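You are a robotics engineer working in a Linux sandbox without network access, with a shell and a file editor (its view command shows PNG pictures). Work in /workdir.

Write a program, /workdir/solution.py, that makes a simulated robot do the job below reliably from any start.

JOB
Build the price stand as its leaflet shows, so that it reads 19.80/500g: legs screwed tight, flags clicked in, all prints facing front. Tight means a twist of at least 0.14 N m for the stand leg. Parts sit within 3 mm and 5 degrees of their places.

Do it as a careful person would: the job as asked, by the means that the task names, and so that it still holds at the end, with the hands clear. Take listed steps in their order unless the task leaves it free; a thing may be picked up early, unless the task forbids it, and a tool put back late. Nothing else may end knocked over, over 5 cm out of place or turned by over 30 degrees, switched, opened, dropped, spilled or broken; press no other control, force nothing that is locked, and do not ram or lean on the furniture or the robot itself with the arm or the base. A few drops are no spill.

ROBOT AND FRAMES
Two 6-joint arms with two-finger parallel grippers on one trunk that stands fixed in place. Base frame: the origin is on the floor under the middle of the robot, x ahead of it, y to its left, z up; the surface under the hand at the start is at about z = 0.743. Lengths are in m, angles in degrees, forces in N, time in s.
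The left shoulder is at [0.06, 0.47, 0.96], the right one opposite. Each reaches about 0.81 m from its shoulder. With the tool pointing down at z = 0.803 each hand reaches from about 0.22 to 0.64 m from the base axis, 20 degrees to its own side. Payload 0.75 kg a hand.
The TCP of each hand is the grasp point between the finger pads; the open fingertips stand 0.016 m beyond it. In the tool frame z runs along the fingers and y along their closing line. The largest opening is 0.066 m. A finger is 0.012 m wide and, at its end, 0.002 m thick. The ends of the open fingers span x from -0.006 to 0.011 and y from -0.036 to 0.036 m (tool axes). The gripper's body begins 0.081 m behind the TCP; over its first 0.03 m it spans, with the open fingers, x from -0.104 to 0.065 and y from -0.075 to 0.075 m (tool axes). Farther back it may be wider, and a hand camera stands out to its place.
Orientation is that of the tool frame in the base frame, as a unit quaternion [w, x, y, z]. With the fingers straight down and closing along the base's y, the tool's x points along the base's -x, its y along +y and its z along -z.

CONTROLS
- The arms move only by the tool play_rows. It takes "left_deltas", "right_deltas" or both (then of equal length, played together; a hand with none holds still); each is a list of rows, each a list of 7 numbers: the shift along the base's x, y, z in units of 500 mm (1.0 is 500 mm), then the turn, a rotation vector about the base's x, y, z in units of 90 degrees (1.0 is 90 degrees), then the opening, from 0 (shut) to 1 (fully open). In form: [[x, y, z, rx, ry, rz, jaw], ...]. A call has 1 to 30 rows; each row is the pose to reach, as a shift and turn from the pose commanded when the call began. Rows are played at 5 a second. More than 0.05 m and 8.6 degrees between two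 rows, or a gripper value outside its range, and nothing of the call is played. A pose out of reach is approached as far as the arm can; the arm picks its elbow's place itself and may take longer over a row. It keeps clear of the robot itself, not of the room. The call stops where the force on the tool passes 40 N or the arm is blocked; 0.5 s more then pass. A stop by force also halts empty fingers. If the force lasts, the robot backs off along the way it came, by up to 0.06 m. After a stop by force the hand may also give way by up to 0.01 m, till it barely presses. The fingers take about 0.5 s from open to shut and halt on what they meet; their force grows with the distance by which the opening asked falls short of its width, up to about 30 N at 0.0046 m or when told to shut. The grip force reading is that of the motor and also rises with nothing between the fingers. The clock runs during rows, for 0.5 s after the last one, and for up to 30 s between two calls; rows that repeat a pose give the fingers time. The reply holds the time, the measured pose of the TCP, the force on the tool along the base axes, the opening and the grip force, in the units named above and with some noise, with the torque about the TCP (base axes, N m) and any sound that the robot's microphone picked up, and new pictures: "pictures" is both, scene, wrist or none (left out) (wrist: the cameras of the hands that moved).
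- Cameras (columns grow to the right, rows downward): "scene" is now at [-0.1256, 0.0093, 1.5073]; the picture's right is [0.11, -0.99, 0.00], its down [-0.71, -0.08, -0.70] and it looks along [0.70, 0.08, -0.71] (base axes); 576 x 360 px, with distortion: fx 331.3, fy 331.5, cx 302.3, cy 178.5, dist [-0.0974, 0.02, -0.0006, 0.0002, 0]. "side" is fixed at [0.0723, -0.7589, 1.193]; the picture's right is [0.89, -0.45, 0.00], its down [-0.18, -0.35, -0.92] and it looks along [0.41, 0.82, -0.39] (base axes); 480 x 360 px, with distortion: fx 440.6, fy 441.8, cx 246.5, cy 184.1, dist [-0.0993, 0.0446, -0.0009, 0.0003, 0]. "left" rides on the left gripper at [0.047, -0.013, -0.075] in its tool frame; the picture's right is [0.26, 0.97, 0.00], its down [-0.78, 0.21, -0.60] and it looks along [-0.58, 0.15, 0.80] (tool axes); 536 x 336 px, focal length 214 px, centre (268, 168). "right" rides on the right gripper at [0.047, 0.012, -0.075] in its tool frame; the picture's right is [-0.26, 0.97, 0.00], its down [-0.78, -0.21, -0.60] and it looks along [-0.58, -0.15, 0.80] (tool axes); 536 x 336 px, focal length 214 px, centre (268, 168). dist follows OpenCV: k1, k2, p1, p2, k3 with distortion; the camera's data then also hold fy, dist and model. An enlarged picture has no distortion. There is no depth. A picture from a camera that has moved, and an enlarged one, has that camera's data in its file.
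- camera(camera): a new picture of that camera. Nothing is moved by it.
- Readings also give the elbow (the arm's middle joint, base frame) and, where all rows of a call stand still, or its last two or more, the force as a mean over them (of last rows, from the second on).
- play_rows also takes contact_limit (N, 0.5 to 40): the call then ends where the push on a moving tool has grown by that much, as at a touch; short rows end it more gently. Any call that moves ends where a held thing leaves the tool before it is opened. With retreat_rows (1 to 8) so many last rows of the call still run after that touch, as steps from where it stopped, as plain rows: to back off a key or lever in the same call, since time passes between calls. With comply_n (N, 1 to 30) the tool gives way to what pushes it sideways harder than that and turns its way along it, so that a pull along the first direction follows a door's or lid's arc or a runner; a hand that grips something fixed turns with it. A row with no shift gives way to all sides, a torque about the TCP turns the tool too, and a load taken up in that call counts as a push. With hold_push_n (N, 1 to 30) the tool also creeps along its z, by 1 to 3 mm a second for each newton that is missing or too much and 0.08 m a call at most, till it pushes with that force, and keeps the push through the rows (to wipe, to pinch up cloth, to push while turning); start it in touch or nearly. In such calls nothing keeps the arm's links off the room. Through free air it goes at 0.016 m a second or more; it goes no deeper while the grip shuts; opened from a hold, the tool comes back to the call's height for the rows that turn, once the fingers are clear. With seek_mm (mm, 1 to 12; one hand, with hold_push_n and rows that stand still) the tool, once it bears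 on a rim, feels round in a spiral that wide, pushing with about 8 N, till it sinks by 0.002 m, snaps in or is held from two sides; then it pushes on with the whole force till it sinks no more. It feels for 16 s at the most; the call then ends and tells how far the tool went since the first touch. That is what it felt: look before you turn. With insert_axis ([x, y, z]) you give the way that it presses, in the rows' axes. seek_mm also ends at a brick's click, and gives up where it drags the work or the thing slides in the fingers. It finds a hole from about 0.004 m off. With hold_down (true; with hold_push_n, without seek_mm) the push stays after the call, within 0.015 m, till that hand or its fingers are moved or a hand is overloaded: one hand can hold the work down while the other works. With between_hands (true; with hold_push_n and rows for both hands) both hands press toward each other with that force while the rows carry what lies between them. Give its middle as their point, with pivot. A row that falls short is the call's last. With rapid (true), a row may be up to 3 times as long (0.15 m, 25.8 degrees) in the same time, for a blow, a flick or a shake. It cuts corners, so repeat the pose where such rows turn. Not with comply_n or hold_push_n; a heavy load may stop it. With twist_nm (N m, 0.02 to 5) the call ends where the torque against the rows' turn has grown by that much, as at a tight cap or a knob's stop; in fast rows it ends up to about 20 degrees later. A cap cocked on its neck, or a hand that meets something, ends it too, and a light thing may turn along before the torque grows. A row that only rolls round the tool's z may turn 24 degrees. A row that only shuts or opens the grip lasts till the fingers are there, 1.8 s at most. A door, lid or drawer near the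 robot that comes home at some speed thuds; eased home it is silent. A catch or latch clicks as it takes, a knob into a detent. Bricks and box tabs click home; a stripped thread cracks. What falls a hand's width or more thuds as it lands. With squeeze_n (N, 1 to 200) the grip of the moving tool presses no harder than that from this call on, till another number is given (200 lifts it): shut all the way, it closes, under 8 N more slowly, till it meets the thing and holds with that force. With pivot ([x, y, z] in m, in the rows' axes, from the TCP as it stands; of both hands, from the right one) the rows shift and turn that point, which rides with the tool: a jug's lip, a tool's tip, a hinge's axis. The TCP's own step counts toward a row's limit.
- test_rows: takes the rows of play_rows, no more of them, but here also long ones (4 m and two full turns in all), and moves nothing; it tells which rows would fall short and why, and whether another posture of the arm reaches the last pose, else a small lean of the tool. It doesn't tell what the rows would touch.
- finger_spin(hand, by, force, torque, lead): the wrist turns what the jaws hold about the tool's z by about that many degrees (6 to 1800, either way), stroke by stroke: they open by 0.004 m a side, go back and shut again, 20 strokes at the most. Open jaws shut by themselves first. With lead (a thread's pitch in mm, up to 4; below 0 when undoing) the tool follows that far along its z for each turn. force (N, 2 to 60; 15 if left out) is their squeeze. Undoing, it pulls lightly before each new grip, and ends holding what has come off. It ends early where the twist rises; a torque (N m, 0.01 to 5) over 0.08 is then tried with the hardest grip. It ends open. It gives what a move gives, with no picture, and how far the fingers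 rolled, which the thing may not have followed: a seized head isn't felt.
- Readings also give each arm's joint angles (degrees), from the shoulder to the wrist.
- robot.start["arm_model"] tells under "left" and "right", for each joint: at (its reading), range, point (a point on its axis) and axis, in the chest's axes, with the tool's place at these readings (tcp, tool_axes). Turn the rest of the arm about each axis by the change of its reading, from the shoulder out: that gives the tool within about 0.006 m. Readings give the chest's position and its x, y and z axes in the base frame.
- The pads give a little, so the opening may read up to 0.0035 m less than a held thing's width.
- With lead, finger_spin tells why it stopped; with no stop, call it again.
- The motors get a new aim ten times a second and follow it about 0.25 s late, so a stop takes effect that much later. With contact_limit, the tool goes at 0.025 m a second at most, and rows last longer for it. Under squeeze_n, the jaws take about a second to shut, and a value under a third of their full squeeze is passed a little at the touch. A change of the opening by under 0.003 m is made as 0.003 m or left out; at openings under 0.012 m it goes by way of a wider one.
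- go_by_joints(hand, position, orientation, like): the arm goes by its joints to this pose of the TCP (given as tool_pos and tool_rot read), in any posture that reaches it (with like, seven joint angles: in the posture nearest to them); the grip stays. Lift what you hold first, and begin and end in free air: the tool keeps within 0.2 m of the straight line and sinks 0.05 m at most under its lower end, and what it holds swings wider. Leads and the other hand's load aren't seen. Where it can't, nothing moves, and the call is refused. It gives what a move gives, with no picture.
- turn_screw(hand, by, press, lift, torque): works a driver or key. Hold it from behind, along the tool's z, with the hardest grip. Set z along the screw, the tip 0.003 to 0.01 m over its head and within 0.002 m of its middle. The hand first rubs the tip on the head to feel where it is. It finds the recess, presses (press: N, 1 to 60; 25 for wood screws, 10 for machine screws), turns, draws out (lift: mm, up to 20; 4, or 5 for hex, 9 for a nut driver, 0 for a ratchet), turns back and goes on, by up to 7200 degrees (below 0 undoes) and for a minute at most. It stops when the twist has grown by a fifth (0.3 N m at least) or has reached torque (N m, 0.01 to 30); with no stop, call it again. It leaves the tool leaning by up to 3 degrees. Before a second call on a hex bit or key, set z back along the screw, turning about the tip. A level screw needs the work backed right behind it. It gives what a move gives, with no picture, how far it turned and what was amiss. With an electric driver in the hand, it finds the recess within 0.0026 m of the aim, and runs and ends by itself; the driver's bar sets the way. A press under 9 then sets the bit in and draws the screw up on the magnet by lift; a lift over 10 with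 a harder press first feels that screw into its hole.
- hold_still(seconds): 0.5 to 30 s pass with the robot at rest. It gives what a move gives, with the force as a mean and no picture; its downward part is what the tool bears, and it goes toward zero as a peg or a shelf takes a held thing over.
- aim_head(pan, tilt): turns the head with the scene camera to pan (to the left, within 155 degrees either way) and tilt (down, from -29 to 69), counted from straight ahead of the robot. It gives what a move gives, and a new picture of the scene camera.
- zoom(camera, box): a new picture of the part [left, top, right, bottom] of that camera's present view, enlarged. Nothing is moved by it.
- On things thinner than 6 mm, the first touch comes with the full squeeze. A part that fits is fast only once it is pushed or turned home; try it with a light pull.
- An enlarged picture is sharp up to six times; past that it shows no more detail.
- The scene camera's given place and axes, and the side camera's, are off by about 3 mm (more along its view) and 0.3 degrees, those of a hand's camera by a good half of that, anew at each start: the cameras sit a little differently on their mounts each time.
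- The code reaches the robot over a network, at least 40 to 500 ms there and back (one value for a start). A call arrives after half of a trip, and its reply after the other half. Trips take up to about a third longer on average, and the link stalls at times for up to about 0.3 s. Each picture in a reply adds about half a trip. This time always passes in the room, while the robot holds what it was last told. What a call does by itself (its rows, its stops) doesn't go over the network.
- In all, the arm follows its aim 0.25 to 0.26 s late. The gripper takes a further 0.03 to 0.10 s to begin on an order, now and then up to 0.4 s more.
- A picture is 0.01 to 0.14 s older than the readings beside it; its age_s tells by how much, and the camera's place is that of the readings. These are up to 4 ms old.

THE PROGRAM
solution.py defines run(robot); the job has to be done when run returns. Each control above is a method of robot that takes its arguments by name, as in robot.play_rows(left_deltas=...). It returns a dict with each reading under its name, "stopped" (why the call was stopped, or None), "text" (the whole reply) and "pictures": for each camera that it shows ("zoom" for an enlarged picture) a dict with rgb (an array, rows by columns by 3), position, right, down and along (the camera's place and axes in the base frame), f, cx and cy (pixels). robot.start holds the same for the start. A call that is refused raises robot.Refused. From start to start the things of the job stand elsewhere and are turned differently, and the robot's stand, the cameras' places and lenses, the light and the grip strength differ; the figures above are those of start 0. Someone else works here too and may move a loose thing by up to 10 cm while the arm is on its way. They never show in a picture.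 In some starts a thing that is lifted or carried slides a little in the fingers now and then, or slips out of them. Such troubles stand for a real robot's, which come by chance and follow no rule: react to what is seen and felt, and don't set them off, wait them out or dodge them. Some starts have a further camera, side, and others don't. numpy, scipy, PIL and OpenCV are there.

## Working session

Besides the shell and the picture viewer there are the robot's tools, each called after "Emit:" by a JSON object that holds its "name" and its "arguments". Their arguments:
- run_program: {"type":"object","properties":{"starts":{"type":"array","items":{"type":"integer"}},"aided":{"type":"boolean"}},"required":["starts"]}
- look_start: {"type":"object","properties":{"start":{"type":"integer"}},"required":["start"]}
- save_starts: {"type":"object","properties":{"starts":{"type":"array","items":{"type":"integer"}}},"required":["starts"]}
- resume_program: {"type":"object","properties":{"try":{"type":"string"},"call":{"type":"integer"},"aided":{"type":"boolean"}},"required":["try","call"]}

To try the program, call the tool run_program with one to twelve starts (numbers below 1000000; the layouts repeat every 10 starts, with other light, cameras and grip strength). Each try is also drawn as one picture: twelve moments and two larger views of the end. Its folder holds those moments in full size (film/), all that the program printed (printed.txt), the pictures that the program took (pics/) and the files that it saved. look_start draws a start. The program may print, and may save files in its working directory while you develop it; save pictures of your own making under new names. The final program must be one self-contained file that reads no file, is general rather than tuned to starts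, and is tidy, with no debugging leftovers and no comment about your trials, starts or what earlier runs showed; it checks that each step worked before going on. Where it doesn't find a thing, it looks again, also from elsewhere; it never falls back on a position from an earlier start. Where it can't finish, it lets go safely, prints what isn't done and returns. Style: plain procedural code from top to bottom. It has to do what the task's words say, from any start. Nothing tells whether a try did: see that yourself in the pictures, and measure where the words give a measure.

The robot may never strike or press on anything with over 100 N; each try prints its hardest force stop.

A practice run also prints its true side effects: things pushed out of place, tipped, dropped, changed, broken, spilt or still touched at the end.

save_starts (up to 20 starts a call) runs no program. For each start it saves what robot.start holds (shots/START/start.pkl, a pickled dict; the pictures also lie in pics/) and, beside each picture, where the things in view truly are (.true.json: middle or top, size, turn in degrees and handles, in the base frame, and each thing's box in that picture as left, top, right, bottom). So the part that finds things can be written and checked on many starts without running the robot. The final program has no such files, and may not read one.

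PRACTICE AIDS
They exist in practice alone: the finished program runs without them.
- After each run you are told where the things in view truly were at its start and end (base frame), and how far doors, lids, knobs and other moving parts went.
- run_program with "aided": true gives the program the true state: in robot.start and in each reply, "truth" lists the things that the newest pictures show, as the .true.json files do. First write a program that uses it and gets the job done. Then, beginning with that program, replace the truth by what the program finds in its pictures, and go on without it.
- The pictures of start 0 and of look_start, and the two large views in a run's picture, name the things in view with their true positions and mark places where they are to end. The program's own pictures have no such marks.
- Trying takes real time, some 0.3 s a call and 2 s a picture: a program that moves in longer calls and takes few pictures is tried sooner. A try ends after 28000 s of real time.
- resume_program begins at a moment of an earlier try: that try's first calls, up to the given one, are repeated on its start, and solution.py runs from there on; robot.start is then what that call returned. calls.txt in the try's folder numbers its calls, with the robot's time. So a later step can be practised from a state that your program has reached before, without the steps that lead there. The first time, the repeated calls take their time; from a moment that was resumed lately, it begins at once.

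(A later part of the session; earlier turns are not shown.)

```bash
cd /workdir && cat src/p7.py; cat tmp/full.py; cat dev.py; cat tmp/logic.py
```

```text
# ---------------------------------------------------------------------------- the job
# Each item has the part it goes on, its pose there, and how deep it sinks below the rim.

PLACES = {
    "left leg": ("foot", pose((0, STUD_Y, FOOT_TOP + 5.5)), 6.5),
    "right leg": ("foot", pose((0, -STUD_Y, FOOT_TOP + 5.5)), 6.5),
    "rail": ("foot", up(FOOT_TOP + LEG_SHOULDER), LEG_TOP - LEG_SHOULDER),
    **{tile: ("rail", pose((POCKET_X, y, RAIL_TOP - POCKET_DEPTH + 28)), POCKET_DEPTH)
       for tile, (y, _) in POCKETS.items()},
    "card": ("rail", pose((SLOT_X, 0, RAIL_TOP - SLOT_DEPTH)), SLOT_DEPTH),
    "star": ("rail", pose((0, HOLE_Y, RAIL_TOP + 2)), PIN_LENGTH - 2),
    "round": ("rail", pose((0, -HOLE_Y, RAIL_TOP + 2)), PIN_LENGTH - 2),
}


def goal_of(item):
    """Where an item is to end, also while the rail is not yet on its legs."""
    parent, place, _ = PLACES[item]
    on_legs = parent == "foot" or parent_of("rail") == "foot"
    return (where(parent) if on_legs else goal_of("rail")) @ place


def part_for(item):
    """The name of the part that is to become an item of the stand; None if it is missing."""
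    if not known("foot") or not known("rail"):
        return None
    if item in TILES:
        return tile_named(item)
    if not item.endswith("leg"):
        return item if known(item) else None
    legs = [name for name in parts if parts[name]["kind"] == "leg" and known(name)]
    stud = goal_of(item)[:3, 3]
    legs = [name for name in legs if parent_of(name) != "foot" or np.linalg.norm(middle(name) - stud) < 60]
    return min(legs, key=lambda name: (not held(name), np.linalg.norm(middle(name) - stud)), default=None)


def is_seated(item):
    name = part_for(item)
    if name is None or held(name):
        return False
    error = inv(goal_of(item)) @ where(name)
    if item.endswith("leg"):
        return np.hypot(*error[:2, 3]) < 3 and error[2, 3] < 3.5 and error[2, 2] > np.cos(9 * DEG)
    loose = 2.5 if item in ("star", "round") else 1
    return np.linalg.norm(error[:3, 3]) < 2.7 * loose and angle(error) < 4.5 * loose * DEG


def carry_out(name, step, item=None):
    """Takes a part, or puts the held part where the plan says."""
    if not held(name):
        before = where(name)
        step["still right"] = lambda: item is None or (part_for(item) == name and angle(inv(before) @ where(name)) < 1)
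        return take(name, step)
    if step["final"]:
        return put(name, *PLACES[item])
    return put(name, "board", step["target"], HOLDER_DEPTH.get(name, 0))


def set_aside(name, keep_free):
    """Sets a part down where it is out of the way and handy for later."""
    items = [item for item in PLACES if part_for(item) == name]
    goal = goal_of(items[0]) if items else where(name)
    for _ in range(6):
        step = known(name) and not state["search"] and plan(name, goal, keep_free=keep_free)
        if not step:
            return False
        was_held = held(name)
        if carry_out(name, step) and was_held:
            return True
    return False


def room_round(T, kind, margin):
    corners = apply(T, SHAPES[kind]["corners"])
    return placed_boxes(np.eye(4), np.c_[corners.min(0) - margin, corners.max(0) + margin].reshape(1, 6))


def free_hands(but=None):
    """Sets down whatever the hands hold, except one part."""
    for hand in HANDS:
        name = arms[hand]["held"]
        if name and name != but and holds(name):
            set_aside(name, placed_boxes(np.eye(4), SURROUNDINGS))


def clear_way(name, item):
    """Moves the loose part that keeps the hands from an item or from its place."""
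    goal = goal_of(item)
    needed = [part_for(other) for other in PLACES if not is_seated(other)]
    others = sorted({other for other in needed if other and other != name}, key=lambda other: min(
        np.linalg.norm(apply(where(other), OUTLINES[parts[other]["kind"]][:, :3]) - point, axis=1).min()
        for point in (middle(name), goal[:3, 3])))
    for without in [[other] for other in others[:4]] + [others[1::-1], others[2::-1]]:
        step = plan(name, goal, without)
        if step is None:
            continue
        other = without[-1]
        if other not in HOLDER_DEPTH:
            return set_aside(other, [box for T in (where(name), step["target"], goal)
                                     for box in room_round(T, parts[name]["kind"], 35)])
        keep_free = room_round(where(other), other, 20)
        arms[step["hand"]]["held"] = name
        lift = plan(other, where(other))
        arms[step["hand"]]["held"] = None
        return bool(lift) and carry_out(other, lift) and park(lift["hand"]) and set_aside(name, keep_free)
    return False


def clear_rail_room():
    """Moves the tiles that the hands could no longer reach once the rail is on."""
    rail = placed_boxes(goal_of("rail"), np.array([(-22, 22, -153, 153, -FOOT_TOP - LEG_SHOULDER, RAIL_TOP),
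                                                   (-16, -3, -120, 120, RAIL_TOP, 76)], float))
    for tile in POCKETS:
        name = part_for(tile)
        if name:
            now, later = (first_grasps(name, obstacles([name, "rail"]) + more)[1].min() for more in ([], rail))
            if later > now + 2.5:
                set_aside(name, rail)


def fit(item):
    """Brings an item to its place, step by step, looking again whenever something is amiss."""
    setbacks, knocks = 0, state["knocks"]
    for _ in range(24):
        if state["search"] or part_for(item) is None:
            survey()
        name = part_for(item)
        if is_seated(item) or setbacks > 2 or state["knocks"] > knocks + 3:
            break
        free_hands(but=name)
        if state["search"]:
            continue
        step = name and holds_or_rests(name) and plan(name, goal_of(item))
        if step:
            print(item, name, "held" if held(name) else "take", step["hand"], step["final"], step["cost"])
            carry_out(name, step, item)
        elif not state["search"]:
            setbacks += 0.5 if name and clear_way(name, item) else 1
    return is_seated(item)


def holds_or_rests(name):
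    return not held(name) or holds(name)


def get_ready(robot):
    """Learns how the cameras sit, finds the board and then all the parts."""
    begin(robot)
    ahead = np.array([450.0, 0, 750])
    add_node("base", "board", pose(-ahead))
    state["lens"]["scene"], state["search"] = robot.start["pictures"]["scene"], False
    for hand in HANDS:
        set_jaw(hand, FULL_OPENING)
        calibrate_mount(hand)
    for hand in HANDS:
        park(hand)
    if not any(find_board(ahead + shift) for shift in ((0, 0, 0), (0, 250, 0), (0, -250, 0), (150, 0, 0))):
        return False
    survey(least=2)
    return True


def fit_leg(item):
    return any(fit(item) and screw(part_for(item), PLACES[item][1][1, 3]) for _ in range(4))


def build():
    """Does the leaflet's steps in their order. Returns those that are not done."""
    steps = [*PLACES, "click"]
    for k, item in enumerate(steps):
        if item == "rail":
            clear_rail_room()
        if item == "click":
            done = any(fit("star") and fit("round") and click_flags() for _ in range(3))
        else:
            done = fit_leg(item) if item.endswith("leg") else fit(item)
        state["progress"](item, done)
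        if not done:
            return steps[k:]
    return []


def run(robot):
    left = build() if get_ready(robot) else ["finding the board"]
    free_hands()
    for hand in HANDS:
        park(hand)
    print("Not done:", ", ".join(left)) if left else print("The price stand is built.")
import sys; sys.path.insert(0,'/workdir')
from dev import *
import traceback
def run(robot):
    hooks(); rec=Rec(robot); orig=sol.begin
    def begin(r): orig(r); state['progress']=progress
    sol.begin=begin
    ready=sol.get_ready
    def get_ready(r):
        ok=ready(r); progress('ready',ok); return ok
    sol.get_ready=get_ready
    try: sol.run(rec)
    except Exception: log(traceback.format_exc()); print(traceback.format_exc()[-600:]); checkpoint('crash')
    dump_parts()
"""dev helpers: truth, drawing"""
import re, sys, json, glob, pickle, time
sys.path.insert(0,'/workdir')
import numpy as np, cv2
import sol
from sol import *
np.set_printoptions(precision=2,suppress=True,linewidth=200)
NAMES={'tile rail':('rail','rail'),'yuan tile':('yuan','tile30'),'number one tile':('one','tile30'),'number nine tile':('nine','tile30'),'point tile':('point','tile16'),
 'number eight tile':('eight','tile30'),'number zero tile':('zero','tile30'),'weight tile':('weight','tile44'),'red name card':('card','card'),'orange star flag':('star','star'),
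 'green round flag':('round','round'),'number five tile':('five','tile30'),'number three tile':('three','tile30'),'number seven tile':('seven','tile30'),'stand foot':('foot','foot')}
def truth_things(s):
    seen={}
    for f in glob.glob(f'/workdir/shots/{s%10}/pics/*.true.json')+glob.glob(f'/workdir/shots/{s%10+10}/pics/*.true.json'):
        for t in json.load(open(f))['things']:
            n=t['name']
            if n=='stand leg': n='leg L' if t['centre'][1]>[x for x in (-0.01,-0.01,0.04,-0.01,0.09,-0.11,-0.01,-0.04,0.09,0.09)][s%10] else 'leg R'
            seen[n]=t
    return seen
def truth_board(s):
    c=truth_things(s)['red name card']['centre']; return np.array([c[0]*1000-140,c[1]*1000,751])
def truth_parts(s):
    """approximate poses in board frame (lying/leaning orientation only approximate)"""
    th=truth_things(s); o=truth_board(s); out={}
    for n,t in th.items():
        if n not in NAMES and not n.startswith('leg'): continue
        name,kind=NAMES.get(n,(n,'leg')); c=np.array(t['centre'])*1000-o
        R=turn(EZ,(t['yaw']+90)*DEG)
        if t['tilt']>5: R=R@turn(EY,t['tilt']*DEG)
        out[name]=(kind,pose(c)@R@pose(-SHAPES[kind]['centre']))
    for name,kind,T in (('foot','foot',pose((-25,0,0))),('seven','tile30',pose((116,225,29))),('three','tile30',pose((-58,225,29))),('five','tile30',pose((-116,-225,29)))):
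        out.setdefault(name,(kind,T))
    return out
def save(im,f='/workdir/tmp/a.png'): cv2.imwrite(f,np.ascontiguousarray(im[...,::-1]))
def overlay(view,sc=2,names=None):
    im=cv2.resize((255*(view['rgb']/255.)**0.7).astype(np.uint8),None,fx=sc,fy=sc,interpolation=cv2.INTER_CUBIC)
    for n in names or parts:
        e=seen_edges(view,shape_of(n),where(n),solids([n]),most=900)
        if len(e)<3: continue
        px,nr,_=edge_lines(view,e,np.zeros(3)); r,st=nearest_edges(view,px,nr,1.2)
        for p,a in zip(px,r):
            x,y=((p+0.5)*sc).astype(int); im[max(y-1,0):y+1,max(x-1,0):x+1]=(0,255,0) if abs(a)<1.2 else (255,0,255)
    return im
def grid(ims,cols):
    h=max(i.shape[0] for i in ims); w=max(i.shape[1] for i in ims); ims=[np.pad(i,((0,h-i.shape[0]),(0,w-i.shape[1]),(0,0))) for i in ims]
    while len(ims)%cols: ims.append(ims[0]*0)
    return np.vstack([np.hstack(ims[i:i+cols]) for i in range(0,len(ims),cols)])
def six(T): return np.r_[T[:3,3],rotvec(T[:3,:3])/DEG]
def sd(name,other='board',centre=None): return np.sqrt(np.diag(doubt(name,other,middle(name) if centre is None else centre)))/LOOSE
class Fake:
    def __init__(s,start): s.start=start
def setup_truth(s,start=None,robot=None,spread=1.0):
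    start=start or pickle.load(open(f'/workdir/shots/{s}/start.pkl','rb')); begin(robot or Fake(start))
    nodes['base']['T']=pose(-truth_board(s)); loosen('base',np.array([3,3,2,.05*DEG,.05*DEG,.5*DEG]),np.eye(4))
    for n,(k,T) in truth_parts(s).items(): put_part(n,k,T,LOOSE*spread)
class Rec:
    """records all calls"""
    def __init__(s,robot): s.robot=robot; s.start=robot.start; s.Refused=robot.Refused; s.log=[]; s.n=0
    def __getattr__(s,name):
        def call(**kw):
            s.n+=1
            r=getattr(s.robot,name)(**kw)
            for l in r.get('text','').split('\n'):
                if l and not re.match(r'(left_|right_|clock|chest|head pan|(left|right) joints allow)',l) and name not in('zoom','camera','aim_head'): log('   TEXT',s.n,l[:200])
            return r
        return call
    def dump(s): pickle.dump((s.start,s.log),open('log.pkl','wb'))
VIEWS=[]
def hook_views(out='ov'):
    import os; os.makedirs(out,exist_ok=True); orig=sol.track_all
    def track_all(view,last=None):
        f=orig(view,last); n=state['robot'].n
        names=[k for k in parts if known(k) and k in f and k!='board']
        cv2.imwrite('%s/%04d_%s.jpg'%(out,n,view['camera'].split()[0]),overlay(view,1.5,names or ['board'])[...,::-1],[cv2.IMWRITE_JPEG_QUALITY,88])
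        log('  look',n,view['camera'].split()[0],' '.join('%s%s %.2f'%('*'*(k==last),k.replace(' ','_'),x) for k,x in f.items()))
        return f
    sol.track_all=track_all
def log(*a):
    with open('log.txt','a') as f: print(*a,file=f)
def fmt(x):
    if isinstance(x,np.ndarray) and x.shape==(4,4): return str(six(x).round(1))
    if isinstance(x,dict): return '{%s}'%' '.join('%s=%s'%(k,fmt(v)) for k,v in x.items() if k in('hand','tool','width','cost','final','target','kind','rest','mark'))
    if isinstance(x,(list,tuple)): return '[%s]'%' '.join(map(fmt,x[:4]))
    if isinstance(x,np.ndarray): return str(x.round(2)) if x.size<8 else '..'
    return '%.2f'%x if isinstance(x,float) else str(x)
DEPTH=[0]
def trace(*names):
    for fn in names:
        def wrap(*a,_f=getattr(sol,fn),_n=fn,**k):
            t=time.process_time(); log('#'*(DEPTH[0]+1),state['robot'].n,'t=%.0f'%state['reply']['clock'],_n,*[fmt(x) for x in a if not(isinstance(x,dict) and 'rgb' in x)]); DEPTH[0]+=1
            try: r=_f(*a,**k)
            finally: DEPTH[0]-=1
            if _n not in('lose','adopt'): log('#'*(DEPTH[0]+1),state['robot'].n,_n,'->',fmt(r),'cpu %.0f'%(time.process_time()-t))
            return r
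        setattr(sol,fn,wrap)
def hook_moves():
    sol.print=lambda *a: log('>>',state['robot'].n,*map(fmt,a))
    orig=sol.follow
    def follow(hand,postures,*a,**k):
        r=orig(hand,postures,*a,**k); T=links(hand,postures[-1])[6]; A=links(hand,arms[hand]['q'])[6]; n=arms[hand]['held']
        log('  move',state['robot'].n,hand,len(postures),'miss',between(T,A,T[:3,3])[:3].round(1),'open %.1f'%arms[hand]['opening'],(fmt(where(n))+' inhand '+fmt(nodes[n]['T'])) if n in parts else '',r or '')
        return r
    sol.follow=follow
def dump_parts():
    for n in parts:
        if n!='board': log('   part',n,nodes[n]['parent'],fmt(nodes[n]['T']),'LOST'*parts[n]['lost'],list(TILES)[ROWS[parts[n]['kind']][parts[n]['prints'][ROWS[parts[n]['kind']]].max(1).argmax()]] if n.startswith('tile') else '')
def progress(item,done):
    log('PROGRESS',item,done,state['reply']['clock']); dump_parts(); checkpoint(item)
def hooks():
    hook_views(); hook_moves(); trace('survey','lose','adopt','plan','grip','put','let_go','screw','click_flags','set_aside','clear_way','fit')
    orig=sol.travel
    def travel(*a,**k):
        r=orig(*a,**k)
        if not r: log('  TRAVEL FAILED',*map(fmt,a))
        return r
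    sol.travel=travel
def checkpoint(tag):
    st={k:v for k,v in state.items() if k not in('robot','progress')}; n=state['robot'].n
    pickle.dump((st,nodes,parts,arms,n),open('ck_%s.pkl'%tag.replace(' ',''),'wb')); log('CHECKPOINT',tag,n)
def restore(robot,f):
    st,no,pa,ar,n=pickle.load(open('/workdir/runs/'+f,'rb')); rec=Rec(robot); rec.n=n
    for a,b in ((state,st),(nodes,no),(parts,pa),(arms,ar)): a.clear(); a.update(b)
    state['robot']=rec; state['progress']=progress; return rec
def start_no():
    import os; return int(os.getcwd().split('start')[-1].split('_')[0])
"""kinematic dry run: perfect robot, no vision"""
from dev import *
import os, traceback
os.makedirs('/workdir/tmp/w',exist_ok=True)
class Bot:
    n=0; Refused=ValueError
    def hold_still(s,**k): return {}
def setup(s):
    st,no,pa,ar=pickle.load(open('/workdir/data/found%d.pkl'%s,'rb'))
    for a,b in ((state,st),(nodes,no),(parts,pa),(arms,ar)): a.clear(); a.update(b)
    state.update(robot=Bot(),snaps=0,knocks=0,search=False,reply=dict(clock=0),progress=lambda i,d:(log('PROGRESS',i,d),OUT.append('%s%s'%(i.replace(' ','')[:5],'' if d else '!!'))))
    for h in HANDS:
        T=pose((270,430*SIDE[h],1090))@turn(EY,180*DEG); sol.note_joints(h,joints_for(h,T)); arms[h].update(held=None,opening=66,jaw=66,command=None)
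OUT=[]; EXPECT=[0]; PLACE={}
def send(commands,**o):
    state['robot'].n+=1; state['reply']['clock']+=1+0.2*len(list(commands.values())[0])
    for h,c in commands.items():
        q=joints_for(h,c[-1]); assert joint_room(q)>-5*DEG,q/DEG
        sol.note_joints(h,q)
        if not arms[h]['held'] or arms[h]['jaw']>0: arms[h]['opening']=arms[h]['jaw']
    if 'twist_nm' in o:
        for n in parts:
            if parent_of(n)=='foot' and n.startswith('leg') and np.linalg.norm(middle(n)-where(list(commands)[0])[:3,3])<60: nodes[n]['T'][2,3]=12.5
        return 'torque'
    if len(commands)==2: state['snaps']+=1
def set_jaw(h,o,**k):
    arms[h]['jaw']=float(np.clip(o,0,66)); arms[h]['opening']=arms[h]['jaw'] or EXPECT[0]-1
sol.send=send; sol.set_jaw=set_jaw; sol.command_for=lambda h,q,*a,**k: links(h,q)[6]
sol.look=lambda *a,**k:{}; sol.all_in_place=lambda: True; sol.twist_on=lambda h:0.3
def survey(*a,**k):
    for h in HANDS: sol.park(h)
    state['search']=False
sol.survey=survey
_grip,_screw,_put,_let=sol.grip,sol.screw,sol.put,sol.let_go
def grip(n,step): EXPECT[0]=step['width']; OUT.append(step['hand'][0]); return _grip(n,step)
def screw(*a): EXPECT[0]=18; return _screw(*a)
def put(n,parent,place,depth): PLACE[n]=place; return _put(n,parent,place,depth)
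def let_go(n,parent):
    _let(n,parent)
    if n in PLACE: nodes[n]['T']=PLACE.pop(n).copy()
    elif n in('star','round'): nodes[n]['T']=PLACES[n][1]@up(-1.6)
sol.grip,sol.screw,sol.put,sol.let_go=grip,screw,put,let_go
hook_moves(); trace('lose','plan','grip','put','screw','click_flags','set_aside','clear_way','fit')
_tr=sol.travel
def travel(*a):
    r=_tr(*a)
    if not r: log('  TRAVEL FAILED',*map(fmt,a)); OUT.append('T?')
    return r
sol.travel=travel
if __name__=='__main__':
    for s in [int(a) for a in sys.argv[1:]] or range(30,40):
        os.makedirs('/workdir/tmp/w/%d'%s,exist_ok=True); os.chdir('/workdir/tmp/w/%d'%s); open('log.txt','w'); setup(s); OUT.clear(); t=time.time()
        try: sol.build()
        except Exception: print(traceback.format_exc()[-700:])
        print(s,' '.join(OUT),'%.0fs'%(time.time()-t),flush=True)
```

```bash
cd /workdir && cat src/p5.py; cat tmp/ed.py; cat tmp/q3.py; cat tmp/d7.py; nproc; free -m
```

```text
# ---------------------------------------------------------------------------- finding things

COUNTS = {"card": 1, "star": 1, "round": 1, "rail": 1, "foot": 1,
          "tile44": 1, "tile30": 8, "tile16": 1, "leg": 2}
BONUS = {"lying": 0.0, "leaning": -0.1}
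WORK_AREA = np.array([(x, y, 0.0) for x in (-235, 270) for y in (-370, 370)])


def outline_of(shape):
    """Some of the edge samples of a shape, with its turned parts taken as prisms."""
    edges = [shape["edges"]]
    for x, y, profile in shape["lathes"]:
        for (r0, z0), (r1, z1) in zip(profile, profile[1:]):
            for a in np.arange(12 if z1 - z0 > 3 else 0) * 30:
                out, n1, n2 = rot(np.outer((a + np.array([0, -15, 15])) * DEG, EZ)) @ EX
                edges.append(line((x, y, z0) + r0 * out, (x, y, z1) + r1 * out, n1, n2))
    edges = np.vstack(edges)
    return edges[::len(edges) // (280 if shape["lathes"] else 80)]


OUTLINES = {kind: outline_of(shape) for kind, shape in SHAPES.items()}


def tint(view, colour):
    """How far each pixel has a colour, from 0 to 1."""
    r, g, b = np.moveaxis(view["tones"] ** 2, 2, 0)
    most = np.maximum(r, g)
    u, v = (g - b) / most, (r - g) / most
    tests = {"yellow": (u - 0.8 * v - 0.25, v + 0.14, 0.33 - v),
             "orange": (u - 0.18, v - 0.33, 0.75 - v), "red": (v - 0.65, 0.18 - u),
             "green": (u - 0.3, -v - 0.48), "steel": (0 * u - 0.02, 0.1 - np.hypot(u, v) / 2),
             "dark": (0.62 - most / np.median(most), 0.25 - np.abs(u), 0.25 - np.abs(v))}
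    return np.clip(0.5 + np.min(tests[colour], 0) / 0.1, 0, 1)


def open_pixels(view, names):
    """The pixels that show neither the robot nor the named parts."""
    mask = np.ones(view["rgb"].shape[:2], np.float32)
    for name in names:
        for box in shape_of(name)["boxes"] + np.tile([-1, 1], 3):
            points = [(x, y, z) for x in box[:2] for y in box[2:4] for z in box[4:]]
            pixels, depth = project(view, apply(where(name), points))
            if depth.min() > 10:
                cv2.fillConvexPoly(mask, cv2.convexHull(np.int32(pixels.round())), 0)
    middles, radii = view["balls"]
    for pixel, depth, radius in zip(*project(view, middles), radii):
        if depth > radius + 15:
            cv2.circle(mask, np.int32(pixel).tolist(), int(view["f"] * 1.2 * radius / depth), 0, -1)
    return mask


def outline_scores(view, kind, T, layers, blur):
    """How well the outlines of a part at these poses lie on edges and enclose its colour."""
    edges, scores = OUTLINES[kind], []
    points, n1, n2 = edges[:, :3], edges[:, 6:9], edges[:, 9:]
    sharp = (n1 * n2).sum(1) < 0.8
    for T in np.array_split(T, len(T) // 2000 + 1):
        eye = apply(inv(T), view["T"][:3, 3])
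        one, two = (eye @ n.T > (points * n).sum(1) for n in (n1, n2))
        i, j = np.nonzero((one != two) | (one & sharp))
        on, along, inside = (project(view, apply(T, points + d)[i, j])[0]
                             for d in (0, edges[:, 3:6], -2 * (n1 + n2)))
        within, beyond = (sample(layers, p, cv2.BORDER_CONSTANT) for p in (inside, 2 * on - inside))
        value = edge_agreement(view, on, unit(along - on), blur) + within[:, 0]
        value -= 0.5 * beyond[:, 0] * (one != two)[i, j]
        scores.append(np.bincount(i, within[:, 1] * value, len(T))
                      / np.bincount(i, 0.75 * within[:, 1] + 0.25, len(T)))
    return np.concatenate(scores)


def terrain(points, names):
    """The height of the table, or of the named parts, under each point."""
    heights = np.full(len(points), TABLE_TOP)
    for T, half in (box for name in names for box in placed_boxes(where(name), shape_of(name)["boxes"])):
        over = (np.abs(apply(T, points)[:, :2]) < half[:2]).all(1)
        heights[over] = np.maximum(heights[over], inv(T)[2, 3] + half[2])
    return heights


def lying_poses(kind):
    """The ways a loose part can rest over the origin, and whether each is a leaning one."""
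    tilts = {"leg": (0, 96.6), "foot": (0,), "rail": (0, 90), "card": (90, 70, 45),
             "star": (92,), "round": (92,)}.get(kind, (0, 90, 25, 45, 65))
    ways = [(turn(EY, tilt * DEG), "leaning" if 0 < tilt < 90 else "lying",
             360 if tilt % 90 else 180) for tilt in tilts]
    ways += [(turn(EX, 90 * DEG), "lying", 180)] * kind.startswith("tile")
    shape, poses = SHAPES[kind], []
    for T, rest, span in ways:
        T = T @ pose(-shape["centre"])
        T = up(-apply(T, shape["edges"][:, :3])[:, 2].min()) @ T
        step = 15 if shape["radius"] < 60 else 6
        poses += [(turn(EZ, a * DEG) @ T, rest) for a in range(0, span, step)]
    return poses


def seats(kind):
    """The holders that a kind of part can sit in, as the parts they belong to and poses there."""
    if kind.startswith("tile"):
        places = [("board", (x, y, 29)) for x, y in RACK_SLOTS]
        places += [("rail", (POCKET_X, y, RAIL_TOP - POCKET_DEPTH + 28))
                   for y, width in POCKETS.values() if width >= int(kind[4:])]
    elif kind in ("star", "round"):
        places = [(parent, (x, s * y, z)) for s in (-1, 1)
                  for parent, x, y, z in (("board", -125, 60, 16), ("rail", 0, HOLE_Y, RAIL_TOP + 1))]
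    else:
        places = {"card": [("board", (140, 0, 1)), ("rail", (SLOT_X, 0, RAIL_TOP - SLOT_DEPTH))],
                  "leg": [("foot", (0, y, FOOT_TOP + 4)) for y in (-STUD_Y, STUD_Y)],
                  "rail": [("foot", (0, 0, FOOT_TOP + LEG_SHOULDER))], "foot": []}[kind]
    yaws = np.arange(0, 180, 12) if kind in ("star", "round") else (0,)
    return [(parent, pose(p) @ turn(EZ, a * DEG)) for parent, p in places for a in yaws if known(parent)]


def heart_of(kind):
    """The point in the midst of a part's colour."""
    return np.array((0, 0, 112.0)) if kind in ("star", "round") else SHAPES[kind]["centre"]


def candidates(view, kind, aim, reach):
    """The best different poses for a part that shows within a reach of a point in the view."""
    shape, layers, scale = SHAPES[kind], layers_for(view, kind), pixels_per_mm(view, aim)
    step = max(3, shape["radius"] / 12)
    grid = np.meshgrid(*(np.arange(a, b, step) for a, b in WORK_AREA[::3, :2].T), 0)
    grid = np.reshape(grid, (3, -1)).T
    grid[:, 2] = terrain(grid, ["board"] + ["foot"] * known("foot"))
    ray = unit(aim - view["T"][:3, 3])
    grid = grid[np.linalg.norm(np.cross(grid - aim, ray), axis=1) < reach + shape["radius"]]
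    busy = 5 * scale * np.linalg.norm(edge_field(view, 0), axis=2) * layers[..., 1]
    seeds = cv2.GaussianBlur(busy if kind == "leg" else layers[..., 0], (0, 0), 3 * scale)
    poses = [where(parent) @ T for parent, T in seats(kind)]
    rests = [parent for parent, _ in seats(kind)]
    for T, rest in lying_poses(kind):
        shows = sample(seeds, project(view, grid + apply(T, heart_of(kind)))[0], cv2.BORDER_CONSTANT) > 0.4
        poses += list(pose(grid[shows]) @ T)
        rests += [rest] * shows.sum()
    poses, rests = np.reshape(poses, (-1, 4, 4)), np.array(rests)
    near = np.linalg.norm(np.cross(apply(poses, heart_of(kind)) - aim, ray), axis=1) < reach
    if not near.any():
        return []
    poses, rests = poses[near], rests[near]
    scores = outline_scores(view, kind, poses, layers, round(max(1, step * scale / 2.5), 1))
    scores += np.array([BONUS.get(rest, 0.25) for rest in rests]) * (0.3 if kind == "leg" else 1)
    scores += 0.012 * np.minimum(terrain(apply(poses, shape["centre"]), ["board"]), 0)
    order, best = np.argsort(-scores)[:8000], []
    poses, rests, scores = poses[order], rests[order], scores[order]
    hearts, axes = apply(poses, heart_of(kind)), np.abs(poses[:, :3, :3])
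    left = np.ones(len(order), bool)
    while left.any() and len(best) < 80:
        k = left.argmax()
        best.append(dict(kind=kind, T=poses[k], score=scores[k], rest=str(rests[k]), heart=hearts[k]))
        left &= ((np.linalg.norm(hearts - hearts[k], axis=1) > 4 * step) | (rests != rests[k])
                 | ((np.abs(axes - axes[k]).max((1, 2)) > 0.4) & (reach < 200)))
    return best


def layers_for(view, kind):
    """For each pixel, whether it has a kind's colour and whether it is still to be explained."""
    grounds = [name for name in ("board", "rail", "foot") if known(name)]
    covers = [name for name in parts if known(name) and name not in grounds]
    free = open_pixels(view, covers + ["rail"] * (kind == "foot" and known("rail")))
    if kind == "leg":
        for name in grounds:
            edges = seen_edges(view, shape_of(name), where(name), [], 3000, False)
            for pixel in project(view, edges[:, :3])[0]:
                cv2.circle(free, np.int32(pixel.round()).tolist(), 2, 0, -1)
    return np.dstack([tint(view, SHAPES[kind]["colour"]) * free, free]).astype(np.float32)


def settle(view, guess):
    """Refines a candidate in a close view. Returns it with its fit and a mark of its worth."""
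    kind, T, shape = guess["kind"], guess["T"], SHAPES[guess["kind"]]
    centre, layers = apply(T, shape["centre"]), layers_for(view, kind)
    size, loose = max(3, shape["radius"] / 15), guess["rest"] in BONUS
    spread = LOOSE * {"lying": (size, size, 0.6, 0.8, 0.8, 8 if size < 4 else 3),
                      "leaning": (4, 4, 2, 10, 10, 10)}.get(guess["rest"], (0.7, 0.7, 0.7, 1, 1, 3))
    prior = np.diag(spread ** 2) + doubt("board" if loose else guess["rest"], view["camera"], centre)
    boxes = screens()

    def score(d, cov):
        blur = float(np.clip(2 ** round(np.log2(pixels_per_mm(view, centre) * np.sqrt(cov[0, 0]) / 3)), 1, 8))
        return (outline_scores(view, kind, twist(d, centre) @ T, layers, blur)
                - 0.004 * (d @ np.linalg.inv(prior) * d).sum(1))

    if loose:
        d = search(score, np.zeros(6), prior, 4, 150)
        T, centre = twist(d, centre) @ T, centre + d[:3]
        prior = np.diag(np.minimum(spread, LOOSE * (1, 1, 1, 3, 3, 2)) ** 2)
    fit = fit_edges([view], shape, T, centre, prior, boxes)
    if fit is None or (loose and overlap(kind, fit["T"], boxes) > 4):
        return None
    outline = outline_scores(view, kind, fit["T"][None], layers, 1.0)[0]
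    hull = cv2.convexHull(np.float32(project(view, apply(fit["T"], shape["corners"]))[0]))
    mark = fit["support"] + outline / (1.2 if kind == "leg" else 2) + BONUS.get(guess["rest"], 0.2)
    return dict(guess, fit=fit, spread=spread, area=cv2.contourArea(hull), mark=mark)


def overlap(kind, T, boxes):
    """How deep a part at pose T would reach into the boxes."""
    points = apply(T, OUTLINES[kind][:, :3])
    return max((half - np.abs(apply(B, points))).min(1).max() for B, half in boxes)


def missing(kind):
    return COUNTS[kind] - sum(part["kind"] == kind and not part["lost"] for part in parts.values())


def find_in(view, kinds, aim):
    """Looks for the missing parts of these kinds in a view, and at each likely spot closely."""
    def best_first(view, aim, reach):
        guesses = [g for kind in kinds if missing(kind) for g in candidates(view, kind, aim, reach)]
        return sorted(guesses, key=lambda g: -g["score"])

    camera, tried, failures = view["camera"], [], 0
    for spot in best_first(view, aim, 1000):
        kind, shape = spot["kind"], SHAPES[spot["kind"]]
        pixel = project(view, spot["heart"][None])[0]
        reach = 0.6 * shape["radius"]
        if any(np.linalg.norm(pixel - old) < reach * pixels_per_mm(view, spot["heart"]) for old in tried):
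            continue
        if failures > 7 or spot["score"] < (0.25 if kind == "leg" else 0.5) or not any(map(missing, kinds)):
            break
        if tried and sample(layers_for(view, kind), pixel)[0, 1] < 0.5 and kind != "leg":
            continue
        tried.append(pixel)
        close = snap(camera, box_round(camera, round_about(apply(spot["T"], shape["centre"]), shape["radius"] + 15)))
        rivals = best_first(close, spot["heart"], reach)
        rivals = [g for k, g in enumerate(rivals) if k < 3 or (g["score"] > rivals[0]["score"] - 0.35 and (
            g["kind"], g["rest"]) not in [(r["kind"], r["rest"]) for r in rivals[:k]])]
        rivals += [dict(g, T=twist(np.r_[0, 0, 0, np.pi * EZ], g["heart"]) @ g["T"])
                   for g in rivals if g["kind"] == "rail"]
        rivals = [r for r in (settle(close, g) for g in rivals) if r]
        best = max(rivals, key=lambda r: r["mark"] + 0.3 * np.log(r["area"]), default=None)
        if best and best["fit"]["support"] > 0.65 and best["mark"] > 1.25:
            adopt(close, best)
        else:
            failures += 1


def adopt(view, find):
    """Enters a find among the parts, under the first name of its kind that is free."""
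    kind, fit = find["kind"], find["fit"]
    names = [kind] if COUNTS[kind] == 1 else [f"{kind} {k}" for k in range(COUNTS[kind])]
    name = next(name for name in names if name not in parts or parts[name]["lost"])
    T = fit["T"]
    if kind in ("foot", "card", "star", "round"):
        about = twist(np.r_[0, 0, 0, np.pi * T[:3, 2]], T[:3, 3])
        if front_mark(view, name, about @ T) > front_mark(view, name, T):
            T = about @ T
    put_part(name, kind, T, find["spread"], "board" if find["rest"] in BONUS else find["rest"])
    parts[name].update({"prints": np.zeros((len(TILES), 4)), "failed grasps": [], "failed places": []})
    absorb(name, view["camera"], middle(name), inv(view["T"]) @ T, fit["info"], fit["pull"])
    read_tile(view, name, T)


def front_mark(view, name, T):
    """How well a view bears out that a part's front is where pose T has it."""
    if name == "foot":
        return T[:3, 0] @ (where(name)[:3, 0] if name in parts else EX)
    facing = -np.sign(apply(inv(T), view["T"][:3, 3])[0])
    if name == "card":
        return facing
    points = [(-2.5 * facing, y, z) for y in range(-12, 13) for z in range(104, 121)]
    colours = sample(view["rgb"], project(view, apply(T, points))[0])
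    return facing * ((colours.min(1) > 0.7 * colours.max(1)).mean() - 0.08)


# ---------------------------------------------------------------------------- reading the tiles
# Each tile gathers evidence for every print and for each of the four ways round that it can be.

TILES = {"yuan": "Y", "one": "1", "nine": "9", "point": ".", "eight": "8", "zero": "0",
         "weight": "/500g", "three": "3", "five": "5", "seven": "7"}
FLIPS = [np.eye(4)] + [turn(axis, np.pi) for axis in (EX, EY, EZ)]
FACES = ((pose((-5, 0, 0), np.c_[-EY, EZ, -EX]), 56), (pose((0, 0, 28), np.c_[-EY, EX, EZ]), 10))
YUAN = np.array([[(-9, 21), (0, 7.5)], [(9, 21), (0, 7.5)], [(0, 7.5), (0, -10)],
                 [(-6.5, 5), (6.5, 5)], [(-6.5, -2.3), (6.5, -2.3)]])
DIGITS = {"1": "gh", "9": "dcabfe", "8": "abfeacd", "0": "abfea", "3": "abdcdfe", "5": "bacdfe", "7": "abf"}
NODES = dict(zip("abcdefgh", [(u, v) for v in (23.5, 7.1, -9.3) for u in (-9.2, 9.2)] + [(0, 23.5), (0, -9.3)]))


def tile_kind(tile):
    return f"tile{POCKETS.get(tile, (0, 30))[1]}"


ROWS = {kind: [k for k, tile in enumerate(TILES) if tile_kind(tile) == kind] for kind in map(tile_kind, TILES)}


def draw_print(tile, height):
    """The ink on a tile's front or on its top end, at two cells a mm."""
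    text, front = TILES[tile], height > 10
    ink = np.zeros((10 * height, 10 * int(tile_kind(tile)[4:])), np.uint8)

    def draw(strokes, width):
        pixels = np.array(strokes) * (10, -10) + np.array(ink.shape[::-1]) / 2
        cv2.polylines(ink, np.int32(pixels), False, 255, int(10 * width))

    if text == "Y":
        draw(YUAN if front else 0.21 * (YUAN - (0, 5.5)), 3.2 if front else 1.0)
    elif text == ".":
        draw([[(0, -5 * front)] * 2], 8.5 if front else 3.8)
    elif front and text in DIGITS:
        draw([[NODES[node] for node in DIGITS[text]]], 4.7)
    elif text == "1":
        draw([[(-1.6, 2), (0.2, 3.1), (0.2, -3.1), (-1.8, -3.1), (2, -3.1)]], 1.2)
    else:
        page = cv2.putText(np.zeros((200, 600), np.uint8), text if front else text.strip("/"),
                           (20, 120), cv2.FONT_HERSHEY_SIMPLEX, 3, 255, 13)
        x, y, w, h = cv2.boundingRect(page)
        size = (310, 110) if front else (200, 70) if len(text) > 1 else (49, 74)
        top, left = (ink.shape[0] - size[1]) // 2, (ink.shape[1] - size[0]) // 2
        ink[top:top + size[1], left:left + size[0]] = cv2.resize(page[y:y + h, x:x + w], size)
    return cv2.resize(ink.astype(np.float32) / 255, None, fx=0.2, fy=0.2, interpolation=cv2.INTER_AREA)


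PRINTS = {(tile, height): draw_print(tile, height) for tile in TILES for _, height in FACES}


def face_costs(view, name, face, height):
    """How badly a face that the view shows fits a blank and each print; None if it does not show."""
    kind, eye = parts[name]["kind"], view["T"][:3, 3]
    width, facing = int(kind[4:]), unit(apply(inv(face), eye))[2]
    if facing < 0.2:
        return None
    v, u = np.mgrid[height / 2 - 0.25:-height / 2:-0.5, 0.25 - width / 2:width / 2:0.5]
    points = apply(face, np.c_[u.ravel(), v.ravel(), 0 * u.ravel()])
    pixels = project(view, points)[0].reshape(u.shape + (2,))
    shows = ~hidden(points, eye, screens(name), view["balls"], 1).reshape(u.shape) & in_frame(view, pixels)
    shows = np.float32(shows & (np.abs(u) < width / 2 - 1) & (np.abs(v) < height / 2 - 0.7))
    green = sample(view["tones"], pixels)[..., 1] ** 2
    kernel = np.ones((1, 17) if height == 10 else (17, 17), np.uint8)
    ink = shows * (1 - green / cv2.morphologyEx(green, cv2.MORPH_CLOSE, kernel))
    blur = [np.hypot(0.5, 1.2 / np.linalg.norm(step - pixels[0, 0])) for step in (pixels[0, 1], pixels[1, 0])]
    blank = (ink ** 2).sum() + 0.06 ** 2 * ink.size
    costs = np.full(len(TILES), blank)
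    for k, tile in enumerate(TILES):
        if tile_kind(tile) == kind:
            glyph = cv2.GaussianBlur(PRINTS[tile, height], (0, 0), blur[0], sigmaY=blur[1])
            cross, energy = (cv2.matchTemplate(np.pad(a, 3), b, cv2.TM_CCORR)
                             for a, b in ((ink, glyph), (shows, glyph ** 2)))
            gain = np.clip(cross / (energy + 1e-6), min(facing, 0.45), 0.9)
            costs[k] += (gain ** 2 * energy - 2 * gain * cross).min()
    return blank, costs


def read_tile(view, name, T):
    """Adds what a view shows of a tile's faces to its evidence."""
    if not name.startswith("tile") or (np.diff(np.sort(parts[name]["prints"][ROWS[parts[name]["kind"]]], None))[-1] > 40):
        return
    for face, height in FACES:
        seen = [face_costs(view, name, T @ flip @ face, height) for flip in FLIPS]
        if any(seen):
            blank = next(blank for blank, _ in filter(None, seen))
            costs = np.transpose([own[1] if own else np.full(len(TILES), blank) for own in seen])
            parts[name]["prints"] -= np.minimum(8 * (costs / costs.min() - 1), 10)


def tile_named(tile):
    """The part that is likeliest to be a tile, turned the way round that its prints show."""
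    names = [name for name in parts if parts[name]["kind"] == tile_kind(tile) and known(name)]
    rows = ROWS[tile_kind(tile)]
    table = np.reshape([parts[name]["prints"][rows].max(1) for name in names], (-1, len(rows)))
    for i, j in zip(*linear_sum_assignment(table, maximize=True)):
        if list(TILES)[rows[j]] == tile:
            part, at, cov = parts[names[i]], nodes[names[i]]["at"], state["cov"]
            flip = (part["prints"][rows[j]] + (0.5, 0, 0, 0)).argmax()
            part["prints"] = part["prints"][:, np.arange(4) ^ flip]
            nodes[names[i]]["T"] = nodes[names[i]]["T"] @ FLIPS[flip]
            cov[at] = adjoint(FLIPS[flip]) @ cov[at]
            cov[:, at] = cov[:, at] @ adjoint(FLIPS[flip]).T
            return names[i]
    return None


def rep(f,a,b,n=1):
    p='/workdir/src/%s.py'%f; s=open(p).read()
    assert s.count(a)>=1,('missing',f,a[:60])
    assert n==0 or s.count(a)==n,('count',f,s.count(a),a[:60])
    open(p,'w').write(s.replace(a,b))
def func(f,name,new):
    import re
    p='/workdir/src/%s.py'%f; s=open(p).read()
    m=re.search(r'^def %s\(.*?(?=^\S|\Z)'%name,s[:],re.S|re.M) 
    i=s.index('def %s('%name); j=i+1
    m=re.search(r'\n\n\n(?=\S)',s[i:]); j=i+m.start() if m else len(s.rstrip('\n'))
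    if not new.strip(): open(p,'w').write(s[:i]+s[j+3:]); return
    open(p,'w').write(s[:i]+new.strip('\n')+s[j:])
import re,numpy as np,sys,glob
np.set_printoptions(precision=2,suppress=True)
for f in sorted(glob.glob(sys.argv[1]+'*/log.txt')):
    L=open(f).read().split('\n'); out=[];allm={'left':[],'right':[]}
    last=None
    for l in L:
        m=re.match(r'  move (\d+) (\w+) (\d+) miss \[(.*?)\]',l)
        if m: last=(int(m[1]),m[2],np.array(m[4].split(),float)); allm[m[2]].append(last[2])
        if re.search(r'grip -> ',l): out.append('%d%s:%s'%(last[0],last[1][0],','.join('%.1f'%x for x in last[2])))
    print(f,' '.join(out)); print({h:np.percentile(np.abs(v),[50,90],axis=0).round(1).tolist() for h,v in allm.items()})
from emu import *
import os; os.makedirs('/workdir/tmp/w',exist_ok=True); os.chdir('/workdir/tmp/w')
hook_views()
for s in [int(a) for a in sys.argv[1:]]:
    open('log.txt','w'); t0=time.time(); e=Emu(s); begin(e); state['lens']['scene']=e.start['pictures']['scene']; state['search']=False
    add_node('base','board',np.eye(4))
    for h in HANDS: print('mount',bool(calibrate_mount(h)))
    e.goto(0); print(find_board(np.array([450.,0,750])))
    for x in ():
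        for y in (-140,140): look('scene',round_about(np.array([x,y,0]),130))
    for k in range(len(e.D['shots'])):
        cam=e.goto(k); v=snap(cam,box_round(cam,WORK_AREA)); print(cam,{k:round(x,2) for k,x in sol.track_all(v).items()})
        for kinds in SEARCH_ORDER: find_in(v,kinds,np.array([(0,0,0),(0,200,0),(0,-200,0),(190,0,0)][k],float))
        print('missing',[k for k in COUNTS if missing(k)])
    tp=truth_parts(s); print(s,[(t,int(np.linalg.norm(middle(n)-tp[t][1][:3,3])),int(angle(inv(tp[t][1])@where(n))/DEG)) for t in TILES for n in [tile_named(t)] if n],'%.0fs'%(time.time()-t0))
    print(six(inv(where('base')))[:3]-truth_board(s),[nodes[h+' joints']['T']/DEG for h in HANDS])
    pickle.dump((dict(cov=state['cov'],lens=state['lens']),nodes,parts,arms),open('/workdir/data/found%d.pkl'%s,'wb'))
2
               total        used        free      shared  buff/cache   available
Mem:            3984         368        3430          13         420        3616
Swap:              0           0           0
```

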